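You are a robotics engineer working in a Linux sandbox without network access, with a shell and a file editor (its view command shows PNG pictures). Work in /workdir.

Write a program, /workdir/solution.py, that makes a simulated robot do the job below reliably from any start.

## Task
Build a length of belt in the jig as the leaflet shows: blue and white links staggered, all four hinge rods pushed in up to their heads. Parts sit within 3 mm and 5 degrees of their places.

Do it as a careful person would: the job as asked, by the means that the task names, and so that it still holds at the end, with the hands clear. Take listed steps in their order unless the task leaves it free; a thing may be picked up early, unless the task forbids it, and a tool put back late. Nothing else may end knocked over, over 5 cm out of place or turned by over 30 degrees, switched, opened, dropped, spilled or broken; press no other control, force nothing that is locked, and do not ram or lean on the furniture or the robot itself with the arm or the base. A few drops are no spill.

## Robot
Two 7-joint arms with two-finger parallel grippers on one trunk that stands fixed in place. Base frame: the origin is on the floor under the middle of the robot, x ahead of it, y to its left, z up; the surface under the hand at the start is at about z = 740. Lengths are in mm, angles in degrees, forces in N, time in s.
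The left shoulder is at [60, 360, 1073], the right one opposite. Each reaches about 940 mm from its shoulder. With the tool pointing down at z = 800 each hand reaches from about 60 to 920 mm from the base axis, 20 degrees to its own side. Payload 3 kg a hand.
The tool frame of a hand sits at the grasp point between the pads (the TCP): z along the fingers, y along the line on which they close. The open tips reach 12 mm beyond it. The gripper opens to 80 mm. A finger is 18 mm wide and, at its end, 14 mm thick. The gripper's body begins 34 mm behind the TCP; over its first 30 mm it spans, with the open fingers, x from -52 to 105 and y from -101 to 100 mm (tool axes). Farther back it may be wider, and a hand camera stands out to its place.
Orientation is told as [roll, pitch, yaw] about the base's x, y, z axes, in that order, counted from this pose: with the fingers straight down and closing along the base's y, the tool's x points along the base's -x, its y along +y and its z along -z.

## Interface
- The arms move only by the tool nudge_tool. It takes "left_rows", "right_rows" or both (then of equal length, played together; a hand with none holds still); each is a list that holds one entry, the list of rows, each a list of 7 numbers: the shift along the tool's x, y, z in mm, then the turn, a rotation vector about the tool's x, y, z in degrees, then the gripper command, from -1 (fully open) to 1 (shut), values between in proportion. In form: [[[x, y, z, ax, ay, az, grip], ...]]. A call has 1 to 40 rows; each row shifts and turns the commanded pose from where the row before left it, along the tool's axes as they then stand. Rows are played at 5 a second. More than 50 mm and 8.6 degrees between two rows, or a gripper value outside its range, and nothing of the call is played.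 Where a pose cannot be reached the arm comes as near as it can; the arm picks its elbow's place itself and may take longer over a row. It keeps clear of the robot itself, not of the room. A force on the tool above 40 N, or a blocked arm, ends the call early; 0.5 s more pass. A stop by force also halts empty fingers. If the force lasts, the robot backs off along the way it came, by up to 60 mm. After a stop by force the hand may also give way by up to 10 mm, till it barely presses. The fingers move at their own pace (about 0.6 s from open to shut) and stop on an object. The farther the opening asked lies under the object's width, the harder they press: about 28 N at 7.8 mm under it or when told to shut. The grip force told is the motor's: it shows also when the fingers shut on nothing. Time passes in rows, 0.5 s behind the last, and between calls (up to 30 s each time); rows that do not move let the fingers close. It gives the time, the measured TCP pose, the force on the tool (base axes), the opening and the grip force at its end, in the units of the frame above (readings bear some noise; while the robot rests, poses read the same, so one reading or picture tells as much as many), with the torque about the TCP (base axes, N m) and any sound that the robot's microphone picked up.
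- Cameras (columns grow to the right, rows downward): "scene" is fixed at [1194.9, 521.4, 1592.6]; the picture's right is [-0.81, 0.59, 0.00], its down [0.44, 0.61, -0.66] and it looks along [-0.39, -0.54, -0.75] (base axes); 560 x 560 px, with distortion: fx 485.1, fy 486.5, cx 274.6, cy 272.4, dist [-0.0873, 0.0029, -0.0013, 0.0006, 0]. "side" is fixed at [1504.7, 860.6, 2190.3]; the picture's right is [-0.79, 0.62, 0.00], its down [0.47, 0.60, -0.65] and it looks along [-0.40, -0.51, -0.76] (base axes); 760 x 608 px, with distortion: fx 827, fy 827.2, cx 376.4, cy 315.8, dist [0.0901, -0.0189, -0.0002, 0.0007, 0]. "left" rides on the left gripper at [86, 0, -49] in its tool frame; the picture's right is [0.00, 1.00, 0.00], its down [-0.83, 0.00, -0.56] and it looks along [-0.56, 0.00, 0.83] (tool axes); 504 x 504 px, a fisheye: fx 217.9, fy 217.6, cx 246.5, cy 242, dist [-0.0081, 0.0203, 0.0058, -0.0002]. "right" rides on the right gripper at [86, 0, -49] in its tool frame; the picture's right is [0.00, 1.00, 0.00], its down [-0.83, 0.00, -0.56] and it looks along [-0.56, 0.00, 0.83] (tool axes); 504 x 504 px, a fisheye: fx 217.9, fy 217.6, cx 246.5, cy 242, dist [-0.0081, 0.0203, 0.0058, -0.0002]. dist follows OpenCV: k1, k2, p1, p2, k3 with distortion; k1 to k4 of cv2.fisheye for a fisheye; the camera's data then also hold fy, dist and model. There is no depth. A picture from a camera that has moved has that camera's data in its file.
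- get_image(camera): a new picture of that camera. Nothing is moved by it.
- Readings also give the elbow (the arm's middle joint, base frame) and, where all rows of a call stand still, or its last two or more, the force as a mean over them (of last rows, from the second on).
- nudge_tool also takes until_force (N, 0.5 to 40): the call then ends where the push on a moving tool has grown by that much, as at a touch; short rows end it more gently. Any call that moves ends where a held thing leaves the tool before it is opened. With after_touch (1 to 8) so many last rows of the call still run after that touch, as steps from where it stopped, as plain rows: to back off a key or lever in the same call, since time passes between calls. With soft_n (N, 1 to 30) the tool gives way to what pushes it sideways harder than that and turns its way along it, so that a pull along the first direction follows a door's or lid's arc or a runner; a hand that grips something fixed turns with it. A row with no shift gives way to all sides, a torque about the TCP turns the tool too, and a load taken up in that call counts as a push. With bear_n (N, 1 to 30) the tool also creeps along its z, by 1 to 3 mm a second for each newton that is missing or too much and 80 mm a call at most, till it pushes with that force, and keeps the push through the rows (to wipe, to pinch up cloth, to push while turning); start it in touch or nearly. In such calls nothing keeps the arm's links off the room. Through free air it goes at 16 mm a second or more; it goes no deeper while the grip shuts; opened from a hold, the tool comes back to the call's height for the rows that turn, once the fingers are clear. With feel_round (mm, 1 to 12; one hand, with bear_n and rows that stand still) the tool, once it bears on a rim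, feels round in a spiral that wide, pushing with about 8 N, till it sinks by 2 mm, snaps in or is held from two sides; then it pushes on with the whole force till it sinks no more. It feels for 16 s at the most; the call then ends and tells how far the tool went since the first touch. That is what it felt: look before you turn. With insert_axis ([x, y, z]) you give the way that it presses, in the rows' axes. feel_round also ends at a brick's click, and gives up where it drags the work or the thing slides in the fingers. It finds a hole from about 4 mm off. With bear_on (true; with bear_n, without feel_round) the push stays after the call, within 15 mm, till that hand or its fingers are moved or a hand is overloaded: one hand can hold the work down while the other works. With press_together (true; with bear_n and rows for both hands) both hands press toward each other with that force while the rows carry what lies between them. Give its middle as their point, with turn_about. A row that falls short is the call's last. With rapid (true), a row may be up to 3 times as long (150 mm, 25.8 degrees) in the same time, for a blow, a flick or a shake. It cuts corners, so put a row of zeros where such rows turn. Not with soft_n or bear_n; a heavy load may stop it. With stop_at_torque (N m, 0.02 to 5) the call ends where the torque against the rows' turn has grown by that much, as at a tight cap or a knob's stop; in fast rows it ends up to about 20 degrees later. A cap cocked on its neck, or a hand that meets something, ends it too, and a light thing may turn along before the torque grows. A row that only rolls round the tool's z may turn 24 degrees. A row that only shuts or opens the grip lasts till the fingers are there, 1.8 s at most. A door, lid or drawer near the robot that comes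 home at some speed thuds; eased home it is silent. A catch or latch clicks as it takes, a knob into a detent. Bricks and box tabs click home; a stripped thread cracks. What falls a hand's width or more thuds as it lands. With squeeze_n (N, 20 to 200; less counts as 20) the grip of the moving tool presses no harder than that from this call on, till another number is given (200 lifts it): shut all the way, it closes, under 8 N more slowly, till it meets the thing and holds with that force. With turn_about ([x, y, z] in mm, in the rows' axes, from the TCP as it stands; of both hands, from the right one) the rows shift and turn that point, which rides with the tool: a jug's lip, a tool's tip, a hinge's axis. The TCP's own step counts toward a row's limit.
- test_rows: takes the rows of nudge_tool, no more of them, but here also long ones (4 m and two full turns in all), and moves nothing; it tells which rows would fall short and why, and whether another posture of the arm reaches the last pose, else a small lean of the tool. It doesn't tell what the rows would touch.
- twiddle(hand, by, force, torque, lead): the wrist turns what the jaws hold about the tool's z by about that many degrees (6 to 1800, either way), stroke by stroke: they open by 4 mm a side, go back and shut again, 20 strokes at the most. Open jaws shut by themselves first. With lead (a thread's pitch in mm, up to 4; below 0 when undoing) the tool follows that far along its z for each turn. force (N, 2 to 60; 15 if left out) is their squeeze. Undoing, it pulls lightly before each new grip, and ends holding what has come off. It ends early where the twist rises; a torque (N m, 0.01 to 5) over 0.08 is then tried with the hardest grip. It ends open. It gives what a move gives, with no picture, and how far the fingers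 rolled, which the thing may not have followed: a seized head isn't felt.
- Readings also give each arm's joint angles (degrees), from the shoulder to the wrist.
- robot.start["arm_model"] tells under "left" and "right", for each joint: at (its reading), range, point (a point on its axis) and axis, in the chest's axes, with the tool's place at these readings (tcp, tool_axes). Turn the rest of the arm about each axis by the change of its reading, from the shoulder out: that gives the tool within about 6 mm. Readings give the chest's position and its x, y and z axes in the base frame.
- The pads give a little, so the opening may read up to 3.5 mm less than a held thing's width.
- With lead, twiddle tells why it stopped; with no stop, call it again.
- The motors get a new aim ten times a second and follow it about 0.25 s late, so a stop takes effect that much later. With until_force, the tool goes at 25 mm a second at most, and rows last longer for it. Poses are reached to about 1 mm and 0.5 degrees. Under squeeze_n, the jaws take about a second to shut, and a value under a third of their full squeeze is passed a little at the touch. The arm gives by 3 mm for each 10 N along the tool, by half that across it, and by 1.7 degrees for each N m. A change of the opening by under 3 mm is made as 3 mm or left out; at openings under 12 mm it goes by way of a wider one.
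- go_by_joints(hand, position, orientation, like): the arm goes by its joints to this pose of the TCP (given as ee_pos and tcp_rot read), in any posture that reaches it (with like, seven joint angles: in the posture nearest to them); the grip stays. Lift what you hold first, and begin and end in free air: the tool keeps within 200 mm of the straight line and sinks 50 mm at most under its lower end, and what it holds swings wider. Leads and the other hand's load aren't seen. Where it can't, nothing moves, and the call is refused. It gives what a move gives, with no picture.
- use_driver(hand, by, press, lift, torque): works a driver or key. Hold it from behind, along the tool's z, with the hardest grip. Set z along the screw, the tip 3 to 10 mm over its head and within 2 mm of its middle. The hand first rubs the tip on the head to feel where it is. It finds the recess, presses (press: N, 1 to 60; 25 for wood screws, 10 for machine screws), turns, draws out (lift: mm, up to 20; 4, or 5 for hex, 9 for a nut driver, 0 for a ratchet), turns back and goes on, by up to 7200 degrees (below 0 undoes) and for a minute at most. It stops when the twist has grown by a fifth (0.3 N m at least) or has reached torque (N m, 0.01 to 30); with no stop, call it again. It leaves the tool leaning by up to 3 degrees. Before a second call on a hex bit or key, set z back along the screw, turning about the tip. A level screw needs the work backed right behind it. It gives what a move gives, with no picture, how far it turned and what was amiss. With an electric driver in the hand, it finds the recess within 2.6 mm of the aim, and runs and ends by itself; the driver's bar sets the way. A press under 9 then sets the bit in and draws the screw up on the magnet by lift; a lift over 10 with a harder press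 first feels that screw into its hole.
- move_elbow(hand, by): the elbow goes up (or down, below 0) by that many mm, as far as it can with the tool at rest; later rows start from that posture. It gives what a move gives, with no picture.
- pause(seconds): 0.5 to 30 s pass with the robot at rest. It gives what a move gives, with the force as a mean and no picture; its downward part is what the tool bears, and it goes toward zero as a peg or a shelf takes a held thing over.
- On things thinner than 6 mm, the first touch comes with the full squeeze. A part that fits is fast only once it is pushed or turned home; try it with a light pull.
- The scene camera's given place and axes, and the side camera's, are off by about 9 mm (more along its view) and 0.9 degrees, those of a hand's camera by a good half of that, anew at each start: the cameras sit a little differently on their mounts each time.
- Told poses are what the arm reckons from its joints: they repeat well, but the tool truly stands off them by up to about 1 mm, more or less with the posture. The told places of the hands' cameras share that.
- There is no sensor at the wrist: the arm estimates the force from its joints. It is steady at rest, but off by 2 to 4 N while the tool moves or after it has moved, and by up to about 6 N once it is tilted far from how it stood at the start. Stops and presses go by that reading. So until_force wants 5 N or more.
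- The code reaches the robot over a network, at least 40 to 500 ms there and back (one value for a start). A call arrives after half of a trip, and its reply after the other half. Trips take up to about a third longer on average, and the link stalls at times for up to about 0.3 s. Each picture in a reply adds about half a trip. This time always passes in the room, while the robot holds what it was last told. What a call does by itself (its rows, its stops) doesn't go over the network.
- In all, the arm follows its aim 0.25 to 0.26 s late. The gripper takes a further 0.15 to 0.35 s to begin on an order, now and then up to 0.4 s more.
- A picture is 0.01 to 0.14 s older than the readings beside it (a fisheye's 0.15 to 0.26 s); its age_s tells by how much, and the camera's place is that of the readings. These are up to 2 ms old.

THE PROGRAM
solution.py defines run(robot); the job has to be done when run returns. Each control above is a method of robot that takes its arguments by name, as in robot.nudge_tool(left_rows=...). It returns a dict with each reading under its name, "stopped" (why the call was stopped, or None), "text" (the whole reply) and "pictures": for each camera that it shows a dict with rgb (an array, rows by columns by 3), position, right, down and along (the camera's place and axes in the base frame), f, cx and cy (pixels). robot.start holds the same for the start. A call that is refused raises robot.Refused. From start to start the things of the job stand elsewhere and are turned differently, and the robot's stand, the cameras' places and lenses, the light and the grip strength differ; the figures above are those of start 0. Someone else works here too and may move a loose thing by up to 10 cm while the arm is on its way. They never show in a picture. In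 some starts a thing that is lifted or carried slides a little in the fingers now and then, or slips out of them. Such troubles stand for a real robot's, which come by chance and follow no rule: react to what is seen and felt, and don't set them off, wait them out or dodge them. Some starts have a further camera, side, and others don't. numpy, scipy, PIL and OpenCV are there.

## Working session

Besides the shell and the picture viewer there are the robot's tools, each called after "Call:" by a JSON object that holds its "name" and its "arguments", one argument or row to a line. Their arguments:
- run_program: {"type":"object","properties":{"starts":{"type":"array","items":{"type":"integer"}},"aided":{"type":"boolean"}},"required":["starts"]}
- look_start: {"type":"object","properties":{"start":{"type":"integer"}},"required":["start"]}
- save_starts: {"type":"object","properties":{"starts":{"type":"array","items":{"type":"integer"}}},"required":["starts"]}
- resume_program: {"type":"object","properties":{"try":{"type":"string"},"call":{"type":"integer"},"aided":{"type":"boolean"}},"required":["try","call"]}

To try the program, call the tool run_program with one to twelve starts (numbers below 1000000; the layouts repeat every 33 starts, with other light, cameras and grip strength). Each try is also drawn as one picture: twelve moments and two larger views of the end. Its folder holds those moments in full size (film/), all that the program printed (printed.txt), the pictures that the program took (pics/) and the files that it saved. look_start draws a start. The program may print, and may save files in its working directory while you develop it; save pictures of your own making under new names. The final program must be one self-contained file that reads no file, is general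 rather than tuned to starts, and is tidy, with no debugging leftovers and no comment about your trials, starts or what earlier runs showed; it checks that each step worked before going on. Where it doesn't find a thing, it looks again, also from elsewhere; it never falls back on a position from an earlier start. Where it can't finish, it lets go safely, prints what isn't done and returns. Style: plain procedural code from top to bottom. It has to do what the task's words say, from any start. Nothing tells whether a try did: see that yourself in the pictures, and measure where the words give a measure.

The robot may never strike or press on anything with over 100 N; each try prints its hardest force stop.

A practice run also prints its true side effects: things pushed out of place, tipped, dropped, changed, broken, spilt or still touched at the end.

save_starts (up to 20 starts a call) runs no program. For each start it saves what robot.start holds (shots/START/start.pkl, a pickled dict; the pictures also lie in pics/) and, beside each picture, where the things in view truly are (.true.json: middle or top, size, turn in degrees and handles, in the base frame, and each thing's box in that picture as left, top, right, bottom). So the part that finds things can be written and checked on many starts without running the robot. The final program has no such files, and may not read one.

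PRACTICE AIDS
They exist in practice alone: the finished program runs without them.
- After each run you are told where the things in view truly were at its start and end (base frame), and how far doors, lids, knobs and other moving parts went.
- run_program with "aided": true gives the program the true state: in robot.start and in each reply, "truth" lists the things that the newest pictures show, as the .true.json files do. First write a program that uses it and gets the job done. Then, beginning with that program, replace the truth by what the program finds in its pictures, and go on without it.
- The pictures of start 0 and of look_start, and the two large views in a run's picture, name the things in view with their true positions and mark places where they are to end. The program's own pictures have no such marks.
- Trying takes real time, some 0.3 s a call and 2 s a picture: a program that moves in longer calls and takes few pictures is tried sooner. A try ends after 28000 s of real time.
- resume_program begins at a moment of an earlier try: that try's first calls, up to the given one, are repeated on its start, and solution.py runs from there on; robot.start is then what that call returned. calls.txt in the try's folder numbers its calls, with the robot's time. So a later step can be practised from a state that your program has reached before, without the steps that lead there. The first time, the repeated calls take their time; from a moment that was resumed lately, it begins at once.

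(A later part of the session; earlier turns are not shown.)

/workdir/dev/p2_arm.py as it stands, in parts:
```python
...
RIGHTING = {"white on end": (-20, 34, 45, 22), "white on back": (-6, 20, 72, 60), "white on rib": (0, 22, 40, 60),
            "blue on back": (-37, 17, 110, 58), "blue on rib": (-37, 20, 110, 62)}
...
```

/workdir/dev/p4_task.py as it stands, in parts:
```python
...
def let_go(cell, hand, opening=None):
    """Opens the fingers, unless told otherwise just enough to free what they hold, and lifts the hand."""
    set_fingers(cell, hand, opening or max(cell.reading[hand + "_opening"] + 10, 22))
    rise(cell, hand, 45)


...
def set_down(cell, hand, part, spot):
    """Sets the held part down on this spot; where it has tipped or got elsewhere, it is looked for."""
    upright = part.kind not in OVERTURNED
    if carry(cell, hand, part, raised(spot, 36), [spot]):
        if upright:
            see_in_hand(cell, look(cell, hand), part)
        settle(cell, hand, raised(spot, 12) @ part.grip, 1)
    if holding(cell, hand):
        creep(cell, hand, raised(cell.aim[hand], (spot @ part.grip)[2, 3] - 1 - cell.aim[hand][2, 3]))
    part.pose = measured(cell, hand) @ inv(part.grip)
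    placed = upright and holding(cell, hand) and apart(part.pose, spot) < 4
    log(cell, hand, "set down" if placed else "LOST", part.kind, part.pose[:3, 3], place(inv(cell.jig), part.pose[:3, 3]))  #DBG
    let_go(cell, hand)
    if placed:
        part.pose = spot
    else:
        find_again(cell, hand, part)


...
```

```bash
cd /workdir/dev; cat p2_arm.py; cat h_flip.py; cat h_res.py
```

```text
# ---------------------------------------------------------------- reach and clearance

SIDE = {"left": 1, "right": -1}
ARMS = {}                           # each arm's joints, as the robot tells them at the start
MISSED = []                         # poses of the tool at which a grip has failed
SWINGS = (0, 25, -25, 50)           # readings of the third joint to choose from; it turns the elbow outwards
DOWN = np.diag([-1.0, 1, -1, 1])
HALF_TURN = flat(0, 0, 0, 180)
MARGIN = 5.0                        # kept between the hand and what it passes; the arm keeps twice as much
HAND_POINTS = np.vstack([[(x, y, z) for x, z in ((-17, -36), (17, -36), (-31, -88), (31, -88))
                          for y in np.linspace(-102, 102, 11)],
                         [(x, y, z) for x, z in ((73, -63), (91, -46), (109, -65)) for y in (-14, 14)],
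                         box(-20, 20, -100, 100, -140, -60), box(-52, -28, -20, 20, -83, -43)])
# Balls that fill the arm: a joint, how far from it along its axis and along the next joint's, and the radius.
ARM_BALLS = np.array([(2, -200, 0, 60), (2, -140, 0, 60), (2, -80, 0, 60), (3, -55, 0, 58), (3, 0, 0, 58),
                      (3, 55, 0, 58), (4, -350, 0, 56), (4, -290, 0, 56), (4, -230, 0, 56), (4, -180, 45, 50),
                      (4, -130, 80, 36), (4, -70, 88, 36), (4, 0, 72, 55), (4, 0, 0, 55)])
BOUNDS = {"blue": box(-50, 50, -26, 26, 0, 28), "white": box(-25, 25, -26, 26, 0, 28),
          "white on end": box(-18, 10, -26, 26, 0, 50), "white on back": box(-27, 19, -25, 25, 0, 37),
          "white on rib": box(-26, 26, -25, 25, 0, 28), "blue on back": box(-50, 50, -23, 23, 0, 37),
          "blue on rib": box(-50, 50, -26, 26, 0, 28), "jig": box(-87, 87, -96, 96, -JIG_HEIGHT, 9),
          "rod": box(-ROD_TIP, 8, -6, 6, -6, 6), "rest": box(-150, -8, -20, 20, -ROD_REST, 1),
          "leaflet": np.array([(x, y, z) for x in (-213, 213) for y, z in ((-3, 0), (135, 269), (197, 0))], float)}
UNDERSIDES = {kind: np.array([(x, y, BOUNDS[kind][0, 2]) for x in np.linspace(*BOUNDS[kind][[0, -1], 0], 7)
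                              for y in BOUNDS[kind][[0, -1], 1]]) for kind in (*CELLS, "rod")}
BOX_NORMALS = np.array([(1, 0, 0), (-1, 0, 0), (0, 1, 0), (0, -1, 0), (0, 0, 1)], float)
LEAFLET_NORMALS = np.vstack([BOX_NORMALS[:2], unit(np.array(
    [(x, y, z) for x in (-1, 0, 1)
     for y, z in ((-0.89, 0.45), (-0.5, 0.87), (0, 1), (0.6, 0.8), (0.97, 0.22), (-1, 0), (1, 0))]))])


def tool_at(x, y, z, yaw, pitch=0.0, roll=0.0):
    """A pose of the tool; a pitch above zero raises the camera, and the roll is about the level x axis."""
    return flat(x, y, z, yaw) @ frame(turn=(roll, 0, 0)) @ frame(turn=(0, pitch, 0)) @ DOWN


def raised(pose, height):
    return frame((0, 0, height)) @ pose


def shoulder_of(hand):
    return np.array([60.0, 360.0 * SIDE[hand], 1073.0])


def read_arm(reading, hand):
    told, chest = reading["arm_model"][hand], frame(reading["chest position"])
    tool = frame(told["tcp"])
    for pose, axes in ((chest, reading["chest axes"]), (tool, told["tool_axes"])):
        pose[:3, :3] = Rotation.from_matrix(np.transpose(axes)).as_matrix()
    return SimpleNamespace(at=np.array(told["at"]), limits=np.transpose(told["range"]), tool=chest @ tool,
                           points=place(chest, told["point"]), axes=unit(np.array(told["axis"]) @ chest[:3, :3].T))


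def chain(hand, angles):
    """For each set of joint angles: the tool's pose, a point on each joint's axis, and those axes."""
    arm = ARMS[hand]
    turns = Rotation.from_rotvec(((angles - arm.at)[..., None] * arm.axes).reshape(-1, 3), degrees=True)
    moves = np.tile(np.eye(4), (len(angles), 7, 1, 1))
    moves[..., :3, :3] = turns.as_matrix().reshape(-1, 7, 3, 3)
    moves[..., :3, 3] = arm.points - np.einsum("nkij,kj->nki", moves[..., :3, :3], arm.points)
    for k in range(1, 7):
        moves[:, k] = moves[:, k - 1] @ moves[:, k]
    points, axes = (np.einsum("nkij,kj->nki", moves[..., :3, :3], vectors) for vectors in (arm.points, arm.axes))
    return moves[:, 6] @ arm.tool, points + moves[..., :3, 3], axes


def heading_of(hand, points):
    """In which direction the points lie from the shoulder."""
    ahead = points - shoulder_of(hand)
    return np.degrees(np.arctan2(ahead[..., 1], ahead[..., 0]))


def joints_for(hand, tools, swing):
    """The joint angles that take the tool to each pose, and by how much they miss it."""
    heading = heading_of(hand, tools[:, :3, 3] - 150 * tools[:, :3, 2])
    angles, misses = np.tile((0.0, 45, 0, 90, 0, 50, 0), (len(tools), 1)), np.zeros(len(tools))
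    angles[:, 0], angles[:, 2] = -SIDE[hand] * heading - 0.6 * swing, swing
    angles[:, 6] = SIDE[hand] * (np.degrees(np.arctan2(-tools[:, 0, 1], tools[:, 1, 1])) - heading)
    free, going = [0, 1, 3, 4, 5, 6], np.arange(len(tools))
    for repeat in range(12):
        now, points, axes = chain(hand, angles[going])
        turns = Rotation.from_matrix(tools[going, :3, :3] @ now[:, :3, :3].transpose(0, 2, 1)).as_rotvec()
        errors = np.hstack([tools[going, :3, 3] - now[:, :3, 3], 300 * turns])
        slopes = np.dstack([np.cross(axes, now[:, None, :3, 3] - points), 300 * axes])[:, free]
        steps = np.linalg.solve(slopes @ slopes.transpose(0, 2, 1) + 60 * np.eye(6), slopes @ errors[..., None])[..., 0]
        angles[going[:, None], free] += np.degrees(steps) / np.maximum(abs(steps).max(1, keepdims=True) / 0.5, 1)
        angles[:, 6] = wrap(angles[:, 6] + 45) - 45
        angles, misses[going] = np.clip(angles, *ARMS[hand].limits), norm(errors, axis=1)
        going = going[misses[going] > 0.5]
        if not len(going):
            break
    return angles, misses


def strain(hand, angles, misses):
    """How awkward each posture is: 0 is easy, infinite is out of reach."""
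    slack = np.minimum(angles - ARMS[hand].limits[0], ARMS[hand].limits[1] - angles).min(1)
    cost = (np.maximum(62 - angles[:, 3], 0) ** 2 / 15 + np.maximum(24 - slack, 0) + 0.4 * abs(angles[:, 2])
            + np.maximum(22 - angles[:, 5], 0) ** 2 / 9 + np.maximum(abs(angles[:, 4]) - 70, 0))
    return np.where((misses > 1) | (slack < 4) | (angles[:, 3] < 30), np.inf, cost)


def solids_of(things):
    """The things' outer bounds, as planes in the base frame that face upwards or sideways."""
    solids = []
    for kind, pose in things:
        corners = place(pose, BOUNDS[kind])
        normals = (LEAFLET_NORMALS if kind == "leaflet" else BOX_NORMALS) @ flat(0, 0, 0, yaw_of(pose))[:3, :3].T
        solids.append(np.c_[normals, -(normals @ corners.T).max(1)])
    return solids


def widened(solids, by):
    """The solids with a wider berth round the leaflet, which is the second of them."""
    return [planes - (0, 0, 0, by * (k == 1)) for k, planes in enumerate(solids)]


def room_at(solids, points):
    """How far each point lies outside the nearest solid."""
    return np.min([heights(planes, np.array(points)).max(-1) for planes in solids], 0)


def lift_needed(hand, angles, solids, carried=(), spare=MARGIN):
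    """How far each posture must rise for the arm, the hand and the carried points to clear the bench and the solids."""
    tools, joints, axes = chain(hand, angles)
    own = np.vstack([box(0, 0, 0, 0, -250, -150)[:2], HAND_POINTS, *carried])
    joint, along, across, radius = ARM_BALLS.T
    axes[:, ::2] *= -SIDE[hand]     # the left arm's rolling joints count the other way round
    points = np.hstack([joints[:, joint] + along[:, None] * axes[:, joint] + across[:, None] * axes[:, joint + 1],
                        own @ tools[:, :3, :3].transpose(0, 2, 1) + tools[:, None, :3, 3]])
    room = MARGIN + np.concatenate([radius + spare, (50, 50), np.zeros(len(own) - 2)])
    lifts = TABLE + room - points[..., 2]
    for planes in solids:
        over = ((room[:, None] - heights(planes, points)) / np.maximum(planes[:, 2], 1e-6)).min(-1)
        lifts = np.maximum(lifts, np.minimum(over, 400))
    return lifts.max(1)


def effort(hand, tools, solids, swings=SWINGS):
    """The strain of working at each pose and of standing above it; infinite where there is no room."""
    tools = np.array(tools)
    best = np.full(len(tools), np.inf)
    near = norm(tools[:, :3, 3] - 207 * tools[:, :3, 2] - shoulder_of(hand), axis=1) < 808
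    for swing in swings:
        todo = np.flatnonzero(near & (best > 0.4 * abs(swing)))
        if len(todo):
            angles, misses = joints_for(hand, tools[todo], swing)
            above = joints_for(hand, raised(tools[todo], 45), swing)
            cost = np.maximum(strain(hand, angles, misses), strain(hand, *above))
            better = cost < best[todo]
            todo, angles, cost = todo[better], angles[better], cost[better]
        if len(todo):
            lifts = lift_needed(hand, angles, solids)
            cost += np.clip(lift_needed(hand, angles, widened(solids[:2], 10), spare=25), 0, 30)
            best[todo] = np.minimum(best[todo], cost + np.where(lifts > 2.5, np.inf, 2 * np.maximum(lifts + 3, 0)))
    for tool in MISSED:
        best += 40 * np.exp(-((((tools - tool) * (4, 4, 4, 0.1)) ** 2).sum((1, 2))))
    return best


def station(hand, tool, angles):
    """A tool's pose as its place, its yaw wound the way the wrist is, its lean, and the elbow's swing."""
    wound = heading_of(hand, tool[:3, 3]) + SIDE[hand] * angles[6]
    yaw = wound + wrap(yaw_of(tool) - wound)
    return np.array([*tool[:3, 3], yaw, *turn_of(flat(0, 0, 0, -yaw) @ tool @ DOWN), angles[2]])


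def poses_between(stations):
    """Poses in small steps from station to station, and the swing at each."""
    line = [stations[:1]]
    for a, b in zip(stations, stations[1:]):
        count = max(norm(b[:3] - a[:3]) / 24, (abs(b[3] - a[3]) + norm(b[4:] - a[4:])) / 8, 1)
        line.append(np.linspace(a, b, 1 + int(np.ceil(count)))[1:])
    line = np.vstack(line)
    yaws, leans = (Rotation.from_rotvec(turns, degrees=True) for turns in (line[:, 3:4] * (0, 0, 1), line[:, 4:7]))
    poses = np.tile(np.eye(4), (len(line), 1, 1))
    poses[:, :3, :3], poses[:, :3, 3] = (yaws * leans).as_matrix(), line[:, :3]
    return poses @ DOWN, line[:, 7]


def route(hand, a, b, solids, carried):
    """The poses and joint angles of a way that rises just enough over what is low and goes round what is tall."""
    spots = [(x, SIDE[hand] * y, min(a[2], b[2])) for x in range(400, 801, 80) for y in range(-100, 501, 100)]
    ways = [[a, b]] + [[a, np.r_[spot, a[3:]], np.r_[spot, b[3:]], b] for spot in [a[:3], b[:3]] + spots]
    ways += [[a, np.r_[spot, (a[3:] + b[3:]) / 2], b] for spot in spots]
    best = (np.inf, None, None)
    for stations in sorted(ways, key=lambda way: norm(np.diff(way, axis=0)[:, :3], axis=1).sum()):
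        poses, swings = poses_between(np.array(stations))
        if 4 * len(poses) >= best[0]:
            continue
        steps = np.maximum(abs(np.arange(len(poses)) - np.arange(len(poses))[:, None]) - 1, 0)
        for repeat in range(5):
            angles, misses = joints_for(hand, poses, swings)
            lifts = lift_needed(hand, angles, solids, carried)
            if lifts.max() < 1 or repeat == 4:
                break
            poses[:, 2, 3] += np.maximum((lifts - 14 * steps).max(1), 0)
        extra = max(poses[:, 2, 3].max() - max(a[2], b[2], TABLE + 110), 0)
        faults = (misses > 3).sum() + 5 * (lifts > 3).sum() + 5 * (abs(np.diff(angles, axis=0)).max(1) > 30).sum()
        best = min(best, (4 * len(poses) + 2 * extra + 100 * faults, poses, angles), key=lambda entry: entry[0])
        if not extra and not faults:
            break
    return best[1:]


# ---------------------------------------------------------------- ways to hold things
# A grip is the tool's pose in the frame of the thing that it holds.

ROLLS = (0, 6, -6, 12, -12, 18, -18, 24, -24, 30, -30)      # the hand may roll about a rod to clear the leaflet
LET_GO = 60         # how far a rod still sticks out when it is let go; held farther in, it would lever the links up
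THREADING = range(LET_GO, 181, 20)                          # how far it sticks out on the way there
# For an overturned link: x and z of the point to grip, how far to tip it, and the opening of the fingers.
# A blue link is too long for the fingers to span, so it is tipped end over end.
RIGHTING = {"white on end": (-20, 34, 45, 22), "white on back": (-6, 20, 72, 60), "white on rib": (0, 22, 40, 60),
            "blue on back": (-37, 17, 110, 58), "blue on rib": (-37, 20, 110, 62)}


def rib_grip(pitch, offset=0.0, skew=0.0, roll=0.0):
    """The fingertips astride a link's rib, just above its body."""
    angle = np.radians(pitch)
    return tool_at(offset, 0, 16.3 + 12 * np.cos(angle) + 9 * abs(np.sin(angle)) + 0.3 * abs(roll), skew, pitch, roll)


def head_grip(lean, roll, height):
    """The fingers on a rod's head, leaning towards its tip; the camera looks along the rod from behind."""
    return frame(turn=(roll, 0, 0)) @ tool_at(1, 0, height, 180, -lean)


def head_push(lean, roll, yaw):
    """The edge of the shut fingertips against the back of a rod's head."""
    side = 1 if yaw == 0 else -1
    return frame(turn=(roll, 0, 0)) @ tool_at(8, 0, -2.5, yaw, side * lean) @ frame((-9 * side, 0, -12))


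def cheapest(plans):
    return min(plans, key=lambda plan: plan.cost, default=SimpleNamespace(cost=np.inf))


def plan_transfers(links, goal, solids):
    """For each link, the easiest way to take it to the goal in one grip."""
    starts, ends = np.array([[link, link @ HALF_TURN] for link in links]), np.array([goal, goal @ HALF_TURN])
    plans = [[] for _ in links]
    for hand, pitch in itertools.product(HANDS, (0, -9, 9, -17, 17, -24, 24)):
        grip = rib_grip(pitch)
        laying = effort(hand, ends @ grip, solids) + abs(pitch)
        if laying.min() < np.inf:
            taking = effort(hand, starts.reshape(-1, 4, 4) @ grip, solids).reshape(-1, 2)
            for k, costs in enumerate(taking):
                plans[k].append(SimpleNamespace(
                    cost=costs.min() + laying.min() + norm(links[k][:3, 3] - shoulder_of(hand)) / 50, hand=hand,
                    start=starts[k, costs.argmin()], grip=grip, hold=grip, end=ends[laying.argmin()], opening=24))
    return [cheapest(options) for options in plans]


def outline_of(kind):
    return np.array([(x, y, 5) for x in 12.5 * np.arange(-CELLS[kind], CELLS[kind] + 1, 2) for y in (-25, 0, 25)])


def fingers_of(opening):
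    """Points on the outside of the two fingers, in the tool's frame."""
    return np.array([(x, side * (opening / 2 + y), z) for x in (-9, 9) for side in (-1, 1)
                     for y, z in ((0, 12), (14, 12), (14, -8), (21, -15), (28, -23))])


def awkward_grips(kind, link, solids):
    """Grips for a link that lies far off or hemmed in, the easiest first.

    The fingers may come askew to the rib: they turn the link as they shut.
    """
    far = 12.5 * CELLS[kind] - 13
    skews = (0, 20, -20, 38, -38, 55, -55) + ((70, -70) if kind == "white" else ())
    pitches = (0, -15, -25, -32, 15, 22, 27, 30, 33, 37, 42, 46)
    choices = list(itertools.product(pitches, (0, far, -far), skews, (0, 10, -10)))
    choices += itertools.product((0, 8, -8, 15, -15), (0, far, -far), skews[:3], (5, -5, 15, -15, 20, -20))
    openings = [min(15 + 18 * abs(np.tan(np.radians(skew))) + abs(skew) / 6, 59) for _, _, skew, _ in choices]
    grips, plans = np.array([rib_grip(*choice) for choice in choices]), []
    fingers = np.array([place(grip, fingers_of(opening)) for grip, opening in zip(grips, openings)])
    for hand, start in itertools.product(HANDS, (link, link @ HALF_TURN)):
        room = room_at(solids, place(start, fingers)).min(1)
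        costs = effort(hand, start @ grips, solids) + abs(np.array(choices)) @ (1, 0.4, 0.6, 5)
        costs += np.where(room < 0, np.inf, 8 * np.maximum(4 - room, 0))
        for k in np.argsort(costs)[:30]:
            pitch, offset, skew, _ = choices[k]
            turned = place(start @ flat(offset, 0, 0, skew) @ flat(-offset, 0, 0), outline_of(kind))
            squeeze = max(1 - room_at(solids, turned).min(), 0) if skew else 0
            opening = openings[k] + np.clip(room[k] - 3, 0, 7)
            plans.append(SimpleNamespace(cost=costs[k] + 10 * squeeze, hand=hand, start=start, grip=grips[k],
                                         hold=rib_grip(pitch, offset), opening=opening))
    return sorted((plan for plan in plans if plan.cost < np.inf), key=lambda plan: plan.cost)


def righting_grips(kind, link, solids):
    """Grips for an overturned link, the easiest first; it is set down tipped over to its next resting pose."""
    x, z, tip, opening = RIGHTING[kind]
    tipped, plans = frame((-12.5 * CELLS[kind], 0, 0), (0, tip, 0)), []
    tipped = raised(tipped, 1 - place(tipped, SHAPES[kind]["points"])[:, 2].min())
    starts, leans = ([link, link @ HALF_TURN], (-30, -42, -54)) if tip > 90 else ([link], (0, -15, -30))
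    for start, lean, yaw, up, roll in itertools.product(starts, leans, (0, 180), (0, 6, 12), (0, 12, -12)):
        grip, hold = (frame((x, 0, z + up), (0, lean, 0)) @ tool_at(0, 0, 0, yaw, 0, angle) for angle in (roll, 0))
        drop = max(MARGIN + 4 - place(tipped @ hold, HAND_POINTS)[:, 2].min(), 0)
        fingers = place(start @ grip, fingers_of(opening))
        crowding = max(-room_at(solids, fingers).min(), 0)
        for hand in HANDS if crowding < 10 and fingers[:, 2].min() > link[2, 3] + 2 else []:
            cost = effort(hand, [start @ grip], solids)[0] + drop ** 2 / 4 + up + 2 * abs(roll) + 4 * crowding
            plans.append(SimpleNamespace(cost=cost, hand=hand, start=start, grip=grip, opening=opening,
                                         hold=raised(tipped @ hold, drop)))
    return sorted((plan for plan in plans if plan.cost < 90), key=lambda plan: plan.cost)


def free_spots(kind, link, goal, jig, solids):
    """Poses on the bench where a link may be set down, each with the cost of going on from there to the goal."""
    spots = place(jig, [(x, y, -JIG_HEIGHT) for x in range(-420, 421, 28) for y in range(-196, 197, 28)])
    spots = spots[np.min([norm(spots - shoulder_of(hand), axis=1) for hand in HANDS], 0) < 850]
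    ends = np.array([flat(*spot, yaw) for spot in spots for yaw in range(0, 180, 45)])
    room = room_at(solids, outline_of(kind) @ ends[:, :3, :3].transpose(0, 2, 1) + ends[:, None, :3, 3]).min(1)
    costs = norm(ends[:, :3, 3] - link[:3, 3], axis=1) / 12 + np.maximum(30 - room, 0)
    free = np.flatnonzero(room > 14)
    free = free[np.argsort(costs[free])[:750:3]]
    costs = costs[free] + [min(plan.cost, 200) for plan in plan_transfers(ends[free], goal, solids)]
    return np.concatenate([ends[free], ends[free] @ HALF_TURN]), np.tile(costs, 2)


def best_spot(hand, tool, hold, spots, solids):
    """Of the free spots, the best for a hand that stands at this pose with this hold, and its cost."""
    ends, costs = spots
    turns = np.array([joints_for(hand, tools, 0)[0][:, 6] for tools in (ends @ hold, np.array([tool] * len(ends)))])
    costs = costs + effort(hand, ends @ hold, solids) + abs(turns[0] - turns[1]) / 8
    return ends[costs.argmin()], costs.min()


def plan_fetch(kind, link, goal, jig, solids):
    """A way to set a link down on a free spot from which it can be taken to the goal."""
    plans = (righting_grips if kind in OVERTURNED else awkward_grips)(kind, link, solids)[:12]
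    spots = plans and free_spots(kind, link, goal, jig, solids)
    for plan in plans:
        plan.end, onward = best_spot(plan.hand, plan.start @ plan.grip, plan.hold, spots, solids)
        plan.cost += onward
    return cheapest(plans)


def on_rest(rod):
    return abs(rod[2, 3] - TABLE - ROD_REST) < 3


def effort_along(hand, hinge, gaps, grips, solids):
    """For each grip, the effort of taking a rod's head along the hinge line with one swing of the elbow."""
    tools = np.concatenate([hinge @ flat(gap, 0, 0) @ grips for gap in gaps])
    return np.min([effort(hand, tools, solids, [swing]).reshape(len(gaps), -1).max(0) for swing in SWINGS], 0)


def plan_rod(rods, hinge, solids):
    """The easiest way to take one of the rods by its head and to bring it in along the hinge line."""
    plans, rolls = [], np.array(ROLLS)
    for hand, lean in itertools.product(HANDS, (14, 8, 20, 2, -6)):
        grips = np.array([head_grip(lean, roll, 4) for roll in rolls])
        threading = effort_along(hand, hinge, THREADING, grips, solids) + abs(rolls) + abs(lean - 14)
        threading += 15 * (not 8 <= lean <= 14)     # the gripper or the head would hide the rod's tip
        for rod in rods if threading.min() < np.inf else []:
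            height, tilting = (4, 1) if on_rest(rod.pose) else (8.5, 5)
            grips = np.array([head_grip(lean, roll, height) for roll in rolls[:5]])
            taking = effort(hand, rod.pose @ grips, solids) + tilting * abs(rolls[:5])
            plans.append(SimpleNamespace(
                cost=taking.min() + threading.min() + 5 * rod.misses + norm(rod.pose[:3, 3] - shoulder_of(hand)) / 50,
                hand=hand, part=rod, start=rod.pose, grip=grips[taking.argmin()], hold=grips[taking.argmin()],
                end=hinge @ frame(turn=(rolls[threading.argmin()] - rolls[taking.argmin()], 0, 0)), opening=21))
    return cheapest(plans)


def plan_stroke(hinge, first, last, contact, choices, solids, used):
    """The easiest way to move a rod along its hinge, with the hand that was used last if that will do."""
    grips, plans = np.array([contact(*choice) for choice in choices]), []
    for hand in HANDS:
        costs = effort_along(hand, hinge, np.linspace(first, last, 7), grips, solids)
        costs += abs(np.array(choices)) @ (0.5, 1, -0.1) + 30 * (hand != used)
        plans.append(SimpleNamespace(cost=costs.min(), hand=hand, grip=grips[costs.argmin()]))
    return cheapest(plans)


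# test hook: tips blue links onto their backs, so that they have to be righted
RNG = np.random.default_rng(1)
FLIPS = [0]
real_step = try_next_step


def overturn(cell, part):
    solids = obstacles(cell, part)
    tipped = frame((-50, 0, 0), (0, 118, 0))
    tipped = raised(tipped, 18 - place(tipped, SHAPES["blue"]["points"])[:, 2].min())
    plans = []
    for hand, start in itertools.product(HANDS, (part.pose, part.pose @ HALF_TURN)):
        for grip in (rib_grip(-32, -35), rib_grip(45, -35, 180)):
            plans.append(SimpleNamespace(cost=effort(hand, [start @ grip], solids)[0] + RNG.uniform(0, 30), hand=hand, start=start, grip=grip, hold=tipped @ grip, opening=24))
    plan = cheapest(plans)
    if plan.cost > 90:
        return False
    ends, costs = free_spots("blue", part.pose, cell.jig, cell.jig, solids)
    end, cost = best_spot(plan.hand, plan.start @ plan.grip, plan.hold, (ends, np.minimum(costs, 60) + RNG.uniform(0, 150, len(costs))), solids)
    if cost == np.inf:
        return False
    log(cell, plan.hand, "TESTFLIP", part.pose[:3, 3], end[:3, 3], yaw_of(end))
    cell.last_hand = plan.hand
    if pick_up(cell, part, plan):
        part.kind = "blue on rib"
        set_down(cell, plan.hand, part, end)
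    return True


def try_next_step(cell):
    blues = [part for part in cell.loose if part.kind == "blue"]
    if FLIPS[0] < LIMIT * (1 + len(cell.laid) // 2) and not any(part.kind in OVERTURNED for part in cell.loose):
        FLIPS[0] += 1
        for k in RNG.permutation(len(blues)):
            if overturn(cell, blues[k]):
                return True
    return real_step(cell)


def start_rod(cell, y):
    cell.gaps[y] = 0
    return True


LIMIT = 1
real_bearings = get_bearings


def get_bearings(cell):
    global RNG
    RNG = np.random.default_rng(int(abs(cell.reading["left_ee_pos"][0] * 1000)))
    return real_bearings(cell)


# test hook: tips blue links onto their backs, so that they have to be righted
RNG = np.random.default_rng(1)
FLIPS = [0]
real_step = try_next_step


def overturn(cell, part):
    solids = obstacles(cell, part)
    tipped = frame((-50, 0, 0), (0, 118, 0))
    tipped = raised(tipped, 1 - place(tipped, SHAPES["blue"]["points"])[:, 2].min())
    plans = []
    for hand, start in itertools.product(HANDS, (part.pose, part.pose @ HALF_TURN)):
        for grip in (rib_grip(-32, -35), rib_grip(45, -35, 180)):
            plans.append(SimpleNamespace(cost=effort(hand, [start @ grip], solids)[0] + RNG.uniform(0, 30), hand=hand, start=start, grip=grip, hold=tipped @ grip, opening=24))
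    plan = cheapest(plans)
    if plan.cost > 90:
        return False
    ends, costs = free_spots("blue", part.pose, cell.jig, cell.jig, solids)
    end, cost = best_spot(plan.hand, plan.start @ plan.grip, plan.hold, (ends, np.minimum(costs, 60) + RNG.uniform(0, 150, len(costs))), solids)
    if cost == np.inf:
        return False
    log(cell, plan.hand, "TESTFLIP", part.pose[:3, 3], end[:3, 3], yaw_of(end))
    cell.last_hand = plan.hand
    if pick_up(cell, part, plan):
        part.kind = "blue on rib"
        set_down(cell, plan.hand, part, end)
    return True


def try_next_step(cell):
    blues = [part for part in cell.loose if part.kind == "blue"]
    if FLIPS[0] < LIMIT * (1 + len(cell.laid) // 2) and not any(part.kind in OVERTURNED for part in cell.loose):
        FLIPS[0] += 1
        for k in RNG.permutation(len(blues)):
            if overturn(cell, blues[k]):
                return True
    return real_step(cell)


def start_rod(cell, y):
    cell.gaps[y] = 0
    return True


LIMIT = 1

FLIPS[0] = 0


def inner_run(robot):
    ARMS.update({hand: read_arm({'arm_model': {'left': {'at': [15.08, -3.27, 5.67, 132.41, 0.4, 50.86, 20.47], 'range': [[-164.0, 164.0], [-99.0, 99.0], [-164.0, 164.0], [6.0, 174.0], [-164.0, 164.0], [-33.0, 179.0], [-209.0, 119.0]], 'point': [[60.0, 360.0, 0.0], [60.0, 360.0, 0.0], [42.6, 364.7, 315.5], [119.6, 335.5, 320.2], [447.2, 212.5, 141.7], [447.2, 212.5, 141.7], [529.6, 181.8, 34.6]], 'axis': [[0.0, 0.0, -1.0], [0.2602, 0.9655, 0.0], [0.0551, -0.0148, -0.9984], [0.3541, 0.9352, 0.0056], [-0.7264, 0.2713, 0.6314], [0.35, 0.9367, 0.0003], [0.0002, -0.0003, 1.0]], 'slides': [False, False, False, False, False, False, False], 'tcp': [529.5, 181.8, -65.4], 'tool_axes': [[-1.0, 0.0004, 0.0002], [0.0004, 1.0, 0.0003], [-0.0002, 0.0003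, -1.0]]}, 'right': {'at': [5.76, -12.18, 5.18, 142.8, 1.42, 49.29, 9.86], 'range': [[-164.0, 164.0], [-99.0, 99.0], [-164.0, 164.0], [6.0, 174.0], [-164.0, 164.0], [-33.0, 179.0], [-209.0, 119.0]], 'point': [[60.0, -360.0, 0.0], [60.0, -360.0, 0.0], [-6.3, -366.7, 308.9], [72.8, -351.2, 326.2], [412.4, -289.9, 138.6], [412.4, -289.9, 138.6], [499.2, -274.8, 31.6]], 'axis': [[0.0, 0.0, 1.0], [-0.1004, 0.9949, 0.0], [-0.2099, -0.0212, 0.9775], [-0.1878, 0.982, -0.019], [0.7473, 0.1303, -0.6516], [-0.1719, 0.9851, -0.0002], [0.0008, -0.0001, -1.0]], 'slides': [False, False, False, False, False, False, False], 'tcp': [499.2, -274.8, -68.4], 'tool_axes': [[-1.0, -0.0006, -0.0008], [-0.0006, 1.0, -0.0001], [0.0008, -0.0001, -1.0]]}}, 'chest position': [0.0, 0.0, 1073.1], 'chest axes': [[1.0, 0.0, 0.0], [0.0, 1.0, 0.0], [0.0, 0.0, 1.0]]}, hand) for hand in HANDS})
    cell = SimpleNamespace(robot=robot, reading=robot.start, opening=dict.fromkeys(HANDS, 80), last_hand="right",
                           jig=np.array([[-0.0016678245464529784, -0.9999986091796739, 0.0, 710.1710667016665], [0.9999986091796739, -0.0016678245464529784, 0.0, -129.86256741658966], [0.0, 0.0, 1.0, 770.0], [0.0, 0.0, 0.0, 1.0]]), leaflet=np.array([[-0.03656625671637409, -0.9993312308087605, 0.0, 496.17141440674806], [0.9993312308087605, -0.03656625671637409, 0.0, -160.2795235532029], [0.0, 0.0, 1.0, 740.0], [0.0, 0.0, 0.0, 1.0]]), rests=[], loose=[], doubted=[], laid=[0, 1, 2, 3], gaps={},
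                           strokes=dict.fromkeys(HINGES, 0))
    cell.aim = {hand: measured(cell, hand) for hand in HANDS}
    cell.mount = {hand: np.array(m) for hand, m in {'right': [[-0.004159730013934618, -0.8247150940119009, -0.5655331204758501, 81.77331461147094], [0.999988211906671, -0.004847032866142184, -0.00028691478340535446, 3.7959975717708403], [-0.0025045346692689424, -0.5655276474066815, 0.8247255345414947, -50.48122236177721], [0.0, 0.0, 0.0, 1.0]], 'left': [[-0.003457097872778502, -0.8235236462074172, -0.5672714100071833, 87.71190998646182], [0.9999939660171703, -0.0026534749228208235, -0.002242097251352502, -1.1749263076068814], [0.00034117964269813494, -0.5672757382508739, 0.8235278504023877, -38.41915700891809], [0.0, 0.0, 0.0, 1.0]]}.items()}
    def add(kind, *pose):
        cell.loose.append(SimpleNamespace(kind=kind, pose=flat(*pose), score=0.8, misses=0))
    add("blue", 765.2, 35, 740, 1.2); add("white", 885.7, -231.2, 740, 9.7); add("white", 469.6, 145.5, 740, 19)
    for x, y in ((693.8, 226.7), (721, 247.1), (774.4, 288.8), (747.7, 268)):
        add("rod", x, y, 759, 127.4)
    cell.rests = [("rest", part.pose) for part in cell.loose if part.kind == "rod"]
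    find_again(cell, "right", SimpleNamespace(kind="blue", pose=flat(695, -229.3, 804.3)))
    build_belt(cell)
    stand_clear(cell)
    print(cell.laid)
```

```bash
cd /workdir/dev; sed -n 1,200p p1_vision.py; ls /workdir /workdir/*/ | head -100
```

```text
"""Builds a length of modular belt in its jig: eight links, row by row, then four hinge rods.

Everything is located by fitting edge models of the parts to the pictures of the hand cameras.
Poses are 4 x 4 matrices in the base frame (mm, degrees).  The jig's frame has its origin in the
middle of its floor, x towards the side where the rods go in and y from the first row to the last.
"""
import itertools
from types import SimpleNamespace

import cv2
import numpy as np
from numpy.linalg import inv, norm
from scipy.optimize import least_squares
from scipy.spatial import ConvexHull
from scipy.spatial.transform import Rotation

HANDS = ("left", "right")
TABLE = 740.0                       # height of the bench top
JIG_HEIGHT = 30.0                   # the jig's floor above the bench
PITCH = 38.0                        # from one row of the belt to the next
ROD_TIP = 156.0                     # from the middle of a rod's head to its tip
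ROD_HOME = 82.6                     # x of the middle of a head that lies against the belt
ROD_REST = 19.0                     # a rod's axis above the bench, on the rest
SHAFT_ORANGE = 23.0                 # red over green, above which a rod's pale shaft is taken as seen
BLOOM = 0.5                         # by how many pixels an over-exposed face spreads beyond its edge

# The leaflet's steps: colour, x and y of each link, then y of each hinge.
LINK_PLACES = [("blue", -25, -57), ("white", 50, -57), ("white", -50, -19), ("blue", 25, -19),
               ("blue", -25, 19), ("white", 50, 19), ("white", -50, 57), ("blue", 25, 57)]
HINGES = [-38, 0, 38, 76]


# ---------------------------------------------------------------- poses

def frame(shift=(0, 0, 0), turn=(0, 0, 0)):
    """The pose given by a shift and a rotation vector."""
    pose = np.eye(4)
    pose[:3, :3] = Rotation.from_rotvec(np.array(turn, float), degrees=True).as_matrix()
    pose[:3, 3] = shift
    return pose


def flat(x, y, z, yaw=0.0):
    return frame((x, y, z), (0, 0, yaw))


def place(pose, points):
    return np.asarray(points, float) @ pose[:3, :3].T + pose[:3, 3]


def turn_of(pose):
    return Rotation.from_matrix(pose[:3, :3]).as_rotvec(degrees=True)


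def yaw_of(pose):
    """The heading of a pose's x axis, taken from its y axis."""
    return np.degrees(np.arctan2(-pose[0, 1], pose[1, 1]))


def tilt_of(pose):
    return np.degrees(np.arccos(np.clip(pose[2, 2], -1, 1)))


def wrap(angle, period=360.0):
    return (angle + period / 2) % period - period / 2


def unit(vectors):
    return vectors / (norm(vectors, axis=-1, keepdims=True) + 1e-9)


# ---------------------------------------------------------------- shapes of the things

def box(x0, x1, y0, y1, z0, z1):
    return np.array(list(itertools.product((x0, x1), (y0, y1), (z0, z1))), float)


def planes_of(solids):
    """The bounding planes of convex solids, repeated so that each solid has equally many."""
    planes = []
    for corners in solids:
        faces = ConvexHull(corners).equations
        planes.append(faces[np.unique(np.round(faces, 3) + 0.0, axis=0, return_index=True)[1]])
    most = max(map(len, planes))
    return np.array([faces[np.arange(most) % len(faces)] for faces in planes])


def heights(planes, points):
    """How far each point lies outside each plane of each solid."""
    return np.tensordot(points, planes[..., :3], (-1, -1)) + planes[..., 3]


def make_shape(solids, lines=(), plain=(), step=2.5):
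    """Samples the edges of convex solids and of lines drawn on them.

    A line is (from, to, the face's normal, shade); shade -1 means that it is darker on its left.
    The plain solids only hide what is behind them.
    """
    planes = planes_of(list(solids) + list(plain))
    edges = []
    for corners in solids:
        hull = ConvexHull(corners)
        for face, others in enumerate(hull.neighbors):
            for k, other in enumerate(others):
                n1, n2 = hull.equations[[face, other], :3]
                if other > face and n1 @ n2 < 0.9999:
                    edges.append((*corners[np.delete(hull.simplices[face], k)], n1, n2, 0))
    edges += [(np.array(a, float), np.array(b, float), n, n, shade) for a, b, n, shade in lines]
    samples = []
    for a, b, n1, n2, shade in edges:
        count = max(1, round(norm(b - a) / step))
        samples += [[*(a + t * (b - a)), *unit(b - a), *n1, *n2, shade] for t in (np.arange(count) + 0.5) / count]
    samples = np.array(samples)
    points, n1, n2 = samples[:, :3], samples[:, 6:9], samples[:, 9:12]
    bend = (n1 * n2).sum(1, keepdims=True)
    drawn = bend[:, 0] > 0.9999
    seam = np.zeros(len(points), bool)
    for a, b in ((n1, n2), (n2, n1)):
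        seam |= (heights(planes, points + 0.3 * (a - unit(b - bend * a))).max(2) < -0.01).any(1)
    keep = drawn | ~seam
    return {"solids": [*solids, *plain], "planes": planes, "points": points[keep], "along": samples[keep, 3:6],
            "n1": n1[keep], "n2": n2[keep], "shade": samples[keep, 12], "sharp": (drawn | (bend[:, 0] < 0.9))[keep]}


def link_shape(cells, pose):
    """A link in this pose; its own x runs along its rib, from the middle of its underside."""
    half = 12.5 * cells - 0.45
    solids = [box(-half, half, -11.33, 11.33, 0, 14), box(2.9 - half, half - 2.9, -2.75, 2.75, 14, 27.4)]
    arc = np.radians(np.linspace(-90, 90, 10))
    knuckle = [(11.33, 0), (11.33, 14), *zip(19 + 6.9 * np.cos(arc), 7 + 7 * np.sin(arc))]
    squares = []
    for side in (-1, 1):
        for end in half - 25 * np.arange(cells):
            solids.append(np.array([(side * x, side * y, z) for x in (end - 11.6, end) for y, z in knuckle]))
        for x in 12.5 * (np.arange(2 * cells) - cells + 0.5):
            corners = place(pose, box(x - 2.5, x + 2.5, 7.4 * side - 2.4, 7.4 * side + 2.4, 14, 14)[[0, 4, 6, 2]])
            squares += [(corners[k - 1], corners[k], pose[:3, 2], -1) for k in range(4)]
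    return make_shape([place(pose, corners) for corners in solids], squares)


def jig_shape():
    def rail(x0, x1, y0, y1):
        return np.vstack([box(x0, x1, y0, y1, 0, 5.6), box(x0 + 2, x1 - 2, y0 + 2, y1 - 2, 6, 9)])

    x, y = 75.6, 83.6
    rails = [rail(-x - 12, -x, -y, y), rail(-x, x, -y - 12, -y), rail(-x, x - 12, y, y + 12)]
    posts = [rail(x, x + 10, row - 6, row + 6) for row in PITCH * (np.arange(4) - 1.5)]
    return make_shape(rails + posts, plain=[box(-x - 10, x + 10, -y - 10, y + 10, -JIG_HEIGHT, -1)], step=3)


def rod_shape():
    """A rod: the origin in the middle of its head, the tip towards -x."""
    def turned(*rings):
        angles = np.arange(28) * np.pi / 14 + 0.01
        return np.array([(x, radius * np.cos(a), radius * np.sin(a)) for x, radius in rings for a in angles])

    return make_shape([turned((-7.7, 6.05), (7.7, 6.05)), turned((-7, 3.03), (-150, 3.03), (-155.6, 0.9))], step=4)


def leaflet_shape():
    """The leaflet's stand: the origin in the middle of its front foot, the face rising towards +y."""
    normal = (0, -0.891, 0.454)
    corners = [(-210, 0, 1), (210, 0, 1), (210, 135, 265), (-210, 135, 265)]
    outline = [(corners[k - 1], corners[k], normal, 0) for k in range(4)]
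    stand = np.array(corners + [(-210, 193, 0), (210, 193, 0)], float)
    return make_shape([], outline, [stand - (0, -1, 1)], step=6)


def needed_as(kind):
    return kind.split()[0]


# The poses in which a link may lie after a fall; each counts as a kind of link, and is righted about its y axis.
OVERTURNED = {"white on end": frame((10, 0, 24.55), (0, -90, 0)),
              "white on back": frame((0, 0, 23.9), (0, -144, 0)) @ flat(0, 0, 0, 90),
              "white on rib": frame((0, 0, 27.4), (0, -180, 0)) @ flat(0, 0, 0, 90),
              "blue on back": frame((0, -4, 23.9), (-144, 0, 0)),
              "blue on rib": frame((0, 0, 27.4), (-180, 0, 0))}
# How many knuckles a link has on each side.
CELLS = {kind: 4 if needed_as(kind) == "blue" else 2 for kind in ("blue", "white", *OVERTURNED)}
SHAPES = {"jig": jig_shape(), "rod": rod_shape(), "leaflet": leaflet_shape(),
          **{kind: link_shape(cells, OVERTURNED.get(kind, frame())) for kind, cells in CELLS.items()}}
# The points on which a part may come to rest.
FEET = {kind: [(side * x, side * y, 0) for side in (-1, 1) for end in 12.5 * cells - 6.25 - 25 * np.arange(cells)
               for x, y in ((end, 19), (end, 7), (end - 12.5, 7))] for kind, cells in CELLS.items()}
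FEET["rod"] = [(4, 0, -6), (-4, 0, -6)] + [(x, 0, -3) for x in range(-150, -10, 4)]


def gripper_planes(opening):
    """What the gripper hides from its own camera, in the tool's frame."""
    gap = opening / 2
    solids = [box(-30, 14, -102, 102, -100, -31.5)]
    for side in (-1, 1):
        solids.append(box(-10.5, 10.5, side * (gap - 1.5), side * (gap + 15.5), -10.5, 13))
        solids.append(np.vstack([box(-11, 11, side * (gap + 6), side * (gap + 16), -9, -7),
                                 box(-13, 13, side * (gap + 10), side * (gap + 30), -36, -22)]))
    return planes_of(solids)


# ---------------------------------------------------------------- pictures
/workdir:
dev
pics
runs
shots
solution.py
start0
v

/workdir/dev/:
bak10
bak5
bak6
bak7
bak8
bak9
base.py
build.py
f196_0.png
f196_diff.png
f196_hand.png
fit.py
geo.py
h_droop.py
h_drop.py
h_flip.py
h_move.py
h_over.py
h_res.py
layouts.pkl
mkset.py
mkset2.py
mont.py
off.py
p1_vision.py
p2_arm.py
p3_robot.py
p4_task.py
p9_debug.py
qset.pkl
rodset.pkl
rodset.py
rodview.py
rset.pkl
s193.png
s193b.png
s205.png
show.py
t_awk.py
t_blue.py
t_cal.py
t_dbg.py
t_f2.py
t_f3.py
t_f4.py
t_f5.py
t_f6.py
t_fal.py
t_far.py
t_feat.py
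t_find.py
t_flip.py
t_fp.py
t_gbj.py
t_grip.py
t_ik.py
t_j.py
t_kin.py
t_leaf.py
t_map.py
t_mock.py
t_ov.py
t_ov2.py
t_ov3.py
t_ov4.py
t_ov5.py
t_over.py
t_p2.py
t_p3.py
t_p4.py
t_plan.py
t_prof.py
t_push.py
t_q.py
t_r.py
t_r2.py
t_r3.py
t_rod.py
t_top.py
t_tr.py
t_wh.py
t_x.py

/workdir/pics/:

/workdir/runs/:
003_start4
004_start4
005_start4
```

```bash
cd /workdir/dev; python3 - <<'E'
s=open('p4_task.py').read()
s=s.replace("""    let_go(cell, hand)
    if placed:""","""    let_go(cell, hand, None if upright else RIGHTING[part.kind][3])
    if placed:""")
open('p4_task.py','w').write(s)
E
ls /workdir/runs | tail -30; ls /workdir/runs/034_start305; grep -n -B14 -A8 "STOP" /workdir/runs/034_start305/log.txt | cut -c1-220 | head -120
```

```text
030_start317
030_start318
030_start32
031_start401
031_start404
031_start407
031_start409
031_start412
031_start415
031_start418
031_start420
031_start423
031_start425
031_start427
031_start432
032_start104
032_start106
032_start305
032_start307
032_start313
032_start318
032_start32
032_start427
033_start427
034_start305
034_start307
034_start311
034_start313
034_start318
034_start32
calls.pkl
calls.txt
fallen.pkl
film
film.png
log.txt
pics
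printed.txt
solution.py
views.pkl
365-882s c496 #74 r   stride 0 16 18 [0.1 0.3 -0.3] [-1.9 0.1 1.9 0.0 -0.6 -0.6 0.1] 
366-884s c497 #74 r   stride 16 18 18 [0.2 0.3 -0.6] [-1.7 0.1 1.8 -0.0 -1.0 -0.6 0.4] 
367-885s c499 #75 r close blue [554.9 -154.5 740.0] 87.05 moved 1.03 0.73 aslant [0.8 0.0 -0.5] [-0.2 -0.1 0.2] 0.77
368-887s c500 #75 r settled 0 [-0.2 0.6 -0.0] [-0.1 0.0 -0.1] aim [0.0 -0.0 0.0]
369-890s c501 #75 r down 0.64 [0.4 0.3 0.4]
370-892s c502 #75 r gripped 5.20 38.30 [0.7, -1.0, 1.3]
371-892s c502 #75 r travel [509.7 -227.6 864.3] -45.00 rows 33 top 874.55 swing 0 lift 0 berth 16
372-896s c504 #75 r   stride 0 5 32 [0.2 -0.3 -0.3] [-1.3 0.1 1.1 0.0 -1.4 -0.2 0.9] 
373-898s c505 #75 r   stride 5 11 32 [0.3 -0.1 -0.5] [-0.2 0.1 0.2 0.0 -0.2 -0.0 0.0] 
374-900s c506 #75 r   stride 11 15 32 [-0.2 0.2 -0.4] [1.1 0.1 -1.2 -0.0 0.5 0.1 -0.2] 
375-901s c507 #75 r   stride 15 18 32 [-0.3 0.1 -0.2] [1.5 0.0 -1.6 0.0 0.7 0.0 -0.5] 
376-903s c508 #75 r   stride 18 22 32 [0.6 0.5 0.3] [0.2 0.0 -0.2 -0.1 0.1 0.1 -0.0] 
377-904s c509 #75 r   stride 22 27 32 [0.2 -0.2 0.0] [0.1 0.1 -0.1 -0.2 -0.1 0.1 -0.1] 
378-905s c510 #75 r   stride 27 32 32 [0.1 -0.5 0.2] [-0.9 -0.1 1.0 0.0 -0.4 -0.4 0.3] 
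379:910s c514 #75 r STOP stopped in row 2 (right hand): the force on the tool passed its limit  [513.1 -228.9 847.1] [505.7 -227.2 830.0] [2.8, -1.1, 1.7]
380-910s c514 #75 r settled 2 [3.4 -1.3 6.8] [-4.9 -0.9 0.4] aim [3.4 -1.3 6.8]
381:912s c515 #75 r STOP stopped in row 6 (right hand): the force on the tool changed by as muc [512.2 -228.2 835.5] [513.1 -228.9 827.3] [1.0, -0.3, 2.2]
382-912s c515 #75 r LOST blue on rib [517.7 -239.9 748.0] [-260.0 192.2 -22.0]
383-916s c517 #75 r FIND AGAIN blue on rib [517.7 -239.9 748.0]
384-916s c517 #75 r travel [495.9 -269.4 896.0] 54.85 rows 24 top 896.00 swing 0 lift 0 berth 16
385-920s c519 #75 r   stride 0 16 23 [-0.1 0.6 -0.5] [-1.2 -0.0 1.3 0.2 -0.2 -0.3 0.3] 
386-922s c520 #75 r   stride 16 23 23 [0.1 0.5 0.4] [-2.9 -0.2 2.9 0.1 -0.1 -0.3 -0.0] 
387-924s c522 #76 r travel [548.1 -260.3 896.0] 144.85 rows 13 top 896.00 swing 0 lift 0 berth 16
388-929s c524 #76 r   stride 0 12 12 [-0.3 -0.1 0.1] [-1.6 0.0 1.6 -0.0 -0.0 0.1 -0.2] 
389-930s c526 #77 r travel [486.8 -217.1 896.0] -35.15 rows 24 top 896.00 swing 0 lift 0 berth 16
```

```bash
cd /workdir; cat dev/p9_debug.py
```

```text
import pickle, time, traceback
KEPT = []
T0 = time.time()
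LOG = open("log.txt", "w") if __name__ != "offline" else None
CALLS = []
FALLEN = []


class Spy:
    def __init__(self, robot):
        self.inner, self.start, self.Refused = robot, robot.start, robot.Refused

    def __getattr__(self, name):
        def call(**arguments):
            reply = getattr(self.inner, name)(**arguments)
            CALLS.append((name, arguments, {k: v for k, v in reply.items() if k != "pictures"}))
            for text in reply["text"].split("\n"):
                if any(word in text for word in ("leant", "thud", "blocked", "left the", "sound", "click", "knock")):
                    print(f"{reply['clock']:.0f}s call {len(CALLS)} NOTE", text[:200], file=LOG, flush=True)
            return reply
        return call


def log(cell, hand, *items):
    def show(v):
        if isinstance(v, (float, np.floating)): return f"{v:.2f}"
        if isinstance(v, np.ndarray): return "[" + " ".join(f"{x:.1f}" for x in v.ravel()) + "]"
        return str(v)
    print(f"{cell.reading['clock']:.0f}s c{len(CALLS)} #{len(KEPT)} {hand[:1]}", *map(show, items), file=LOG, flush=True)


def keep(cell, view):
    view["number"] = len(KEPT)
    KEPT.append(dict({k: v for k, v in view.items() if k not in ("image", "fields")}, marks=[], laid=list(cell.laid), jig=cell.jig, leaflet=cell.leaflet, clock=cell.reading["clock"]))


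def mark(cell, view, kind, pose):
    KEPT[view["number"]]["marks"].append((kind, pose))


inner_run, inner_look = run, look


def look(cell, hand):
    view = inner_look(cell, hand)
    keep(cell, view)
    return view


def run(robot):
    try:
        inner_run(Spy(robot))
    finally:
        print("real time", round(time.time() - T0), "cpu", round(time.process_time()))
        pickle.dump(FALLEN, open("fallen.pkl", "wb"))
        pickle.dump(KEPT, open("views.pkl", "wb"))
        pickle.dump(({k: v for k, v in robot.start.items() if k != "pictures"}, CALLS), open("calls.pkl", "wb"))
```

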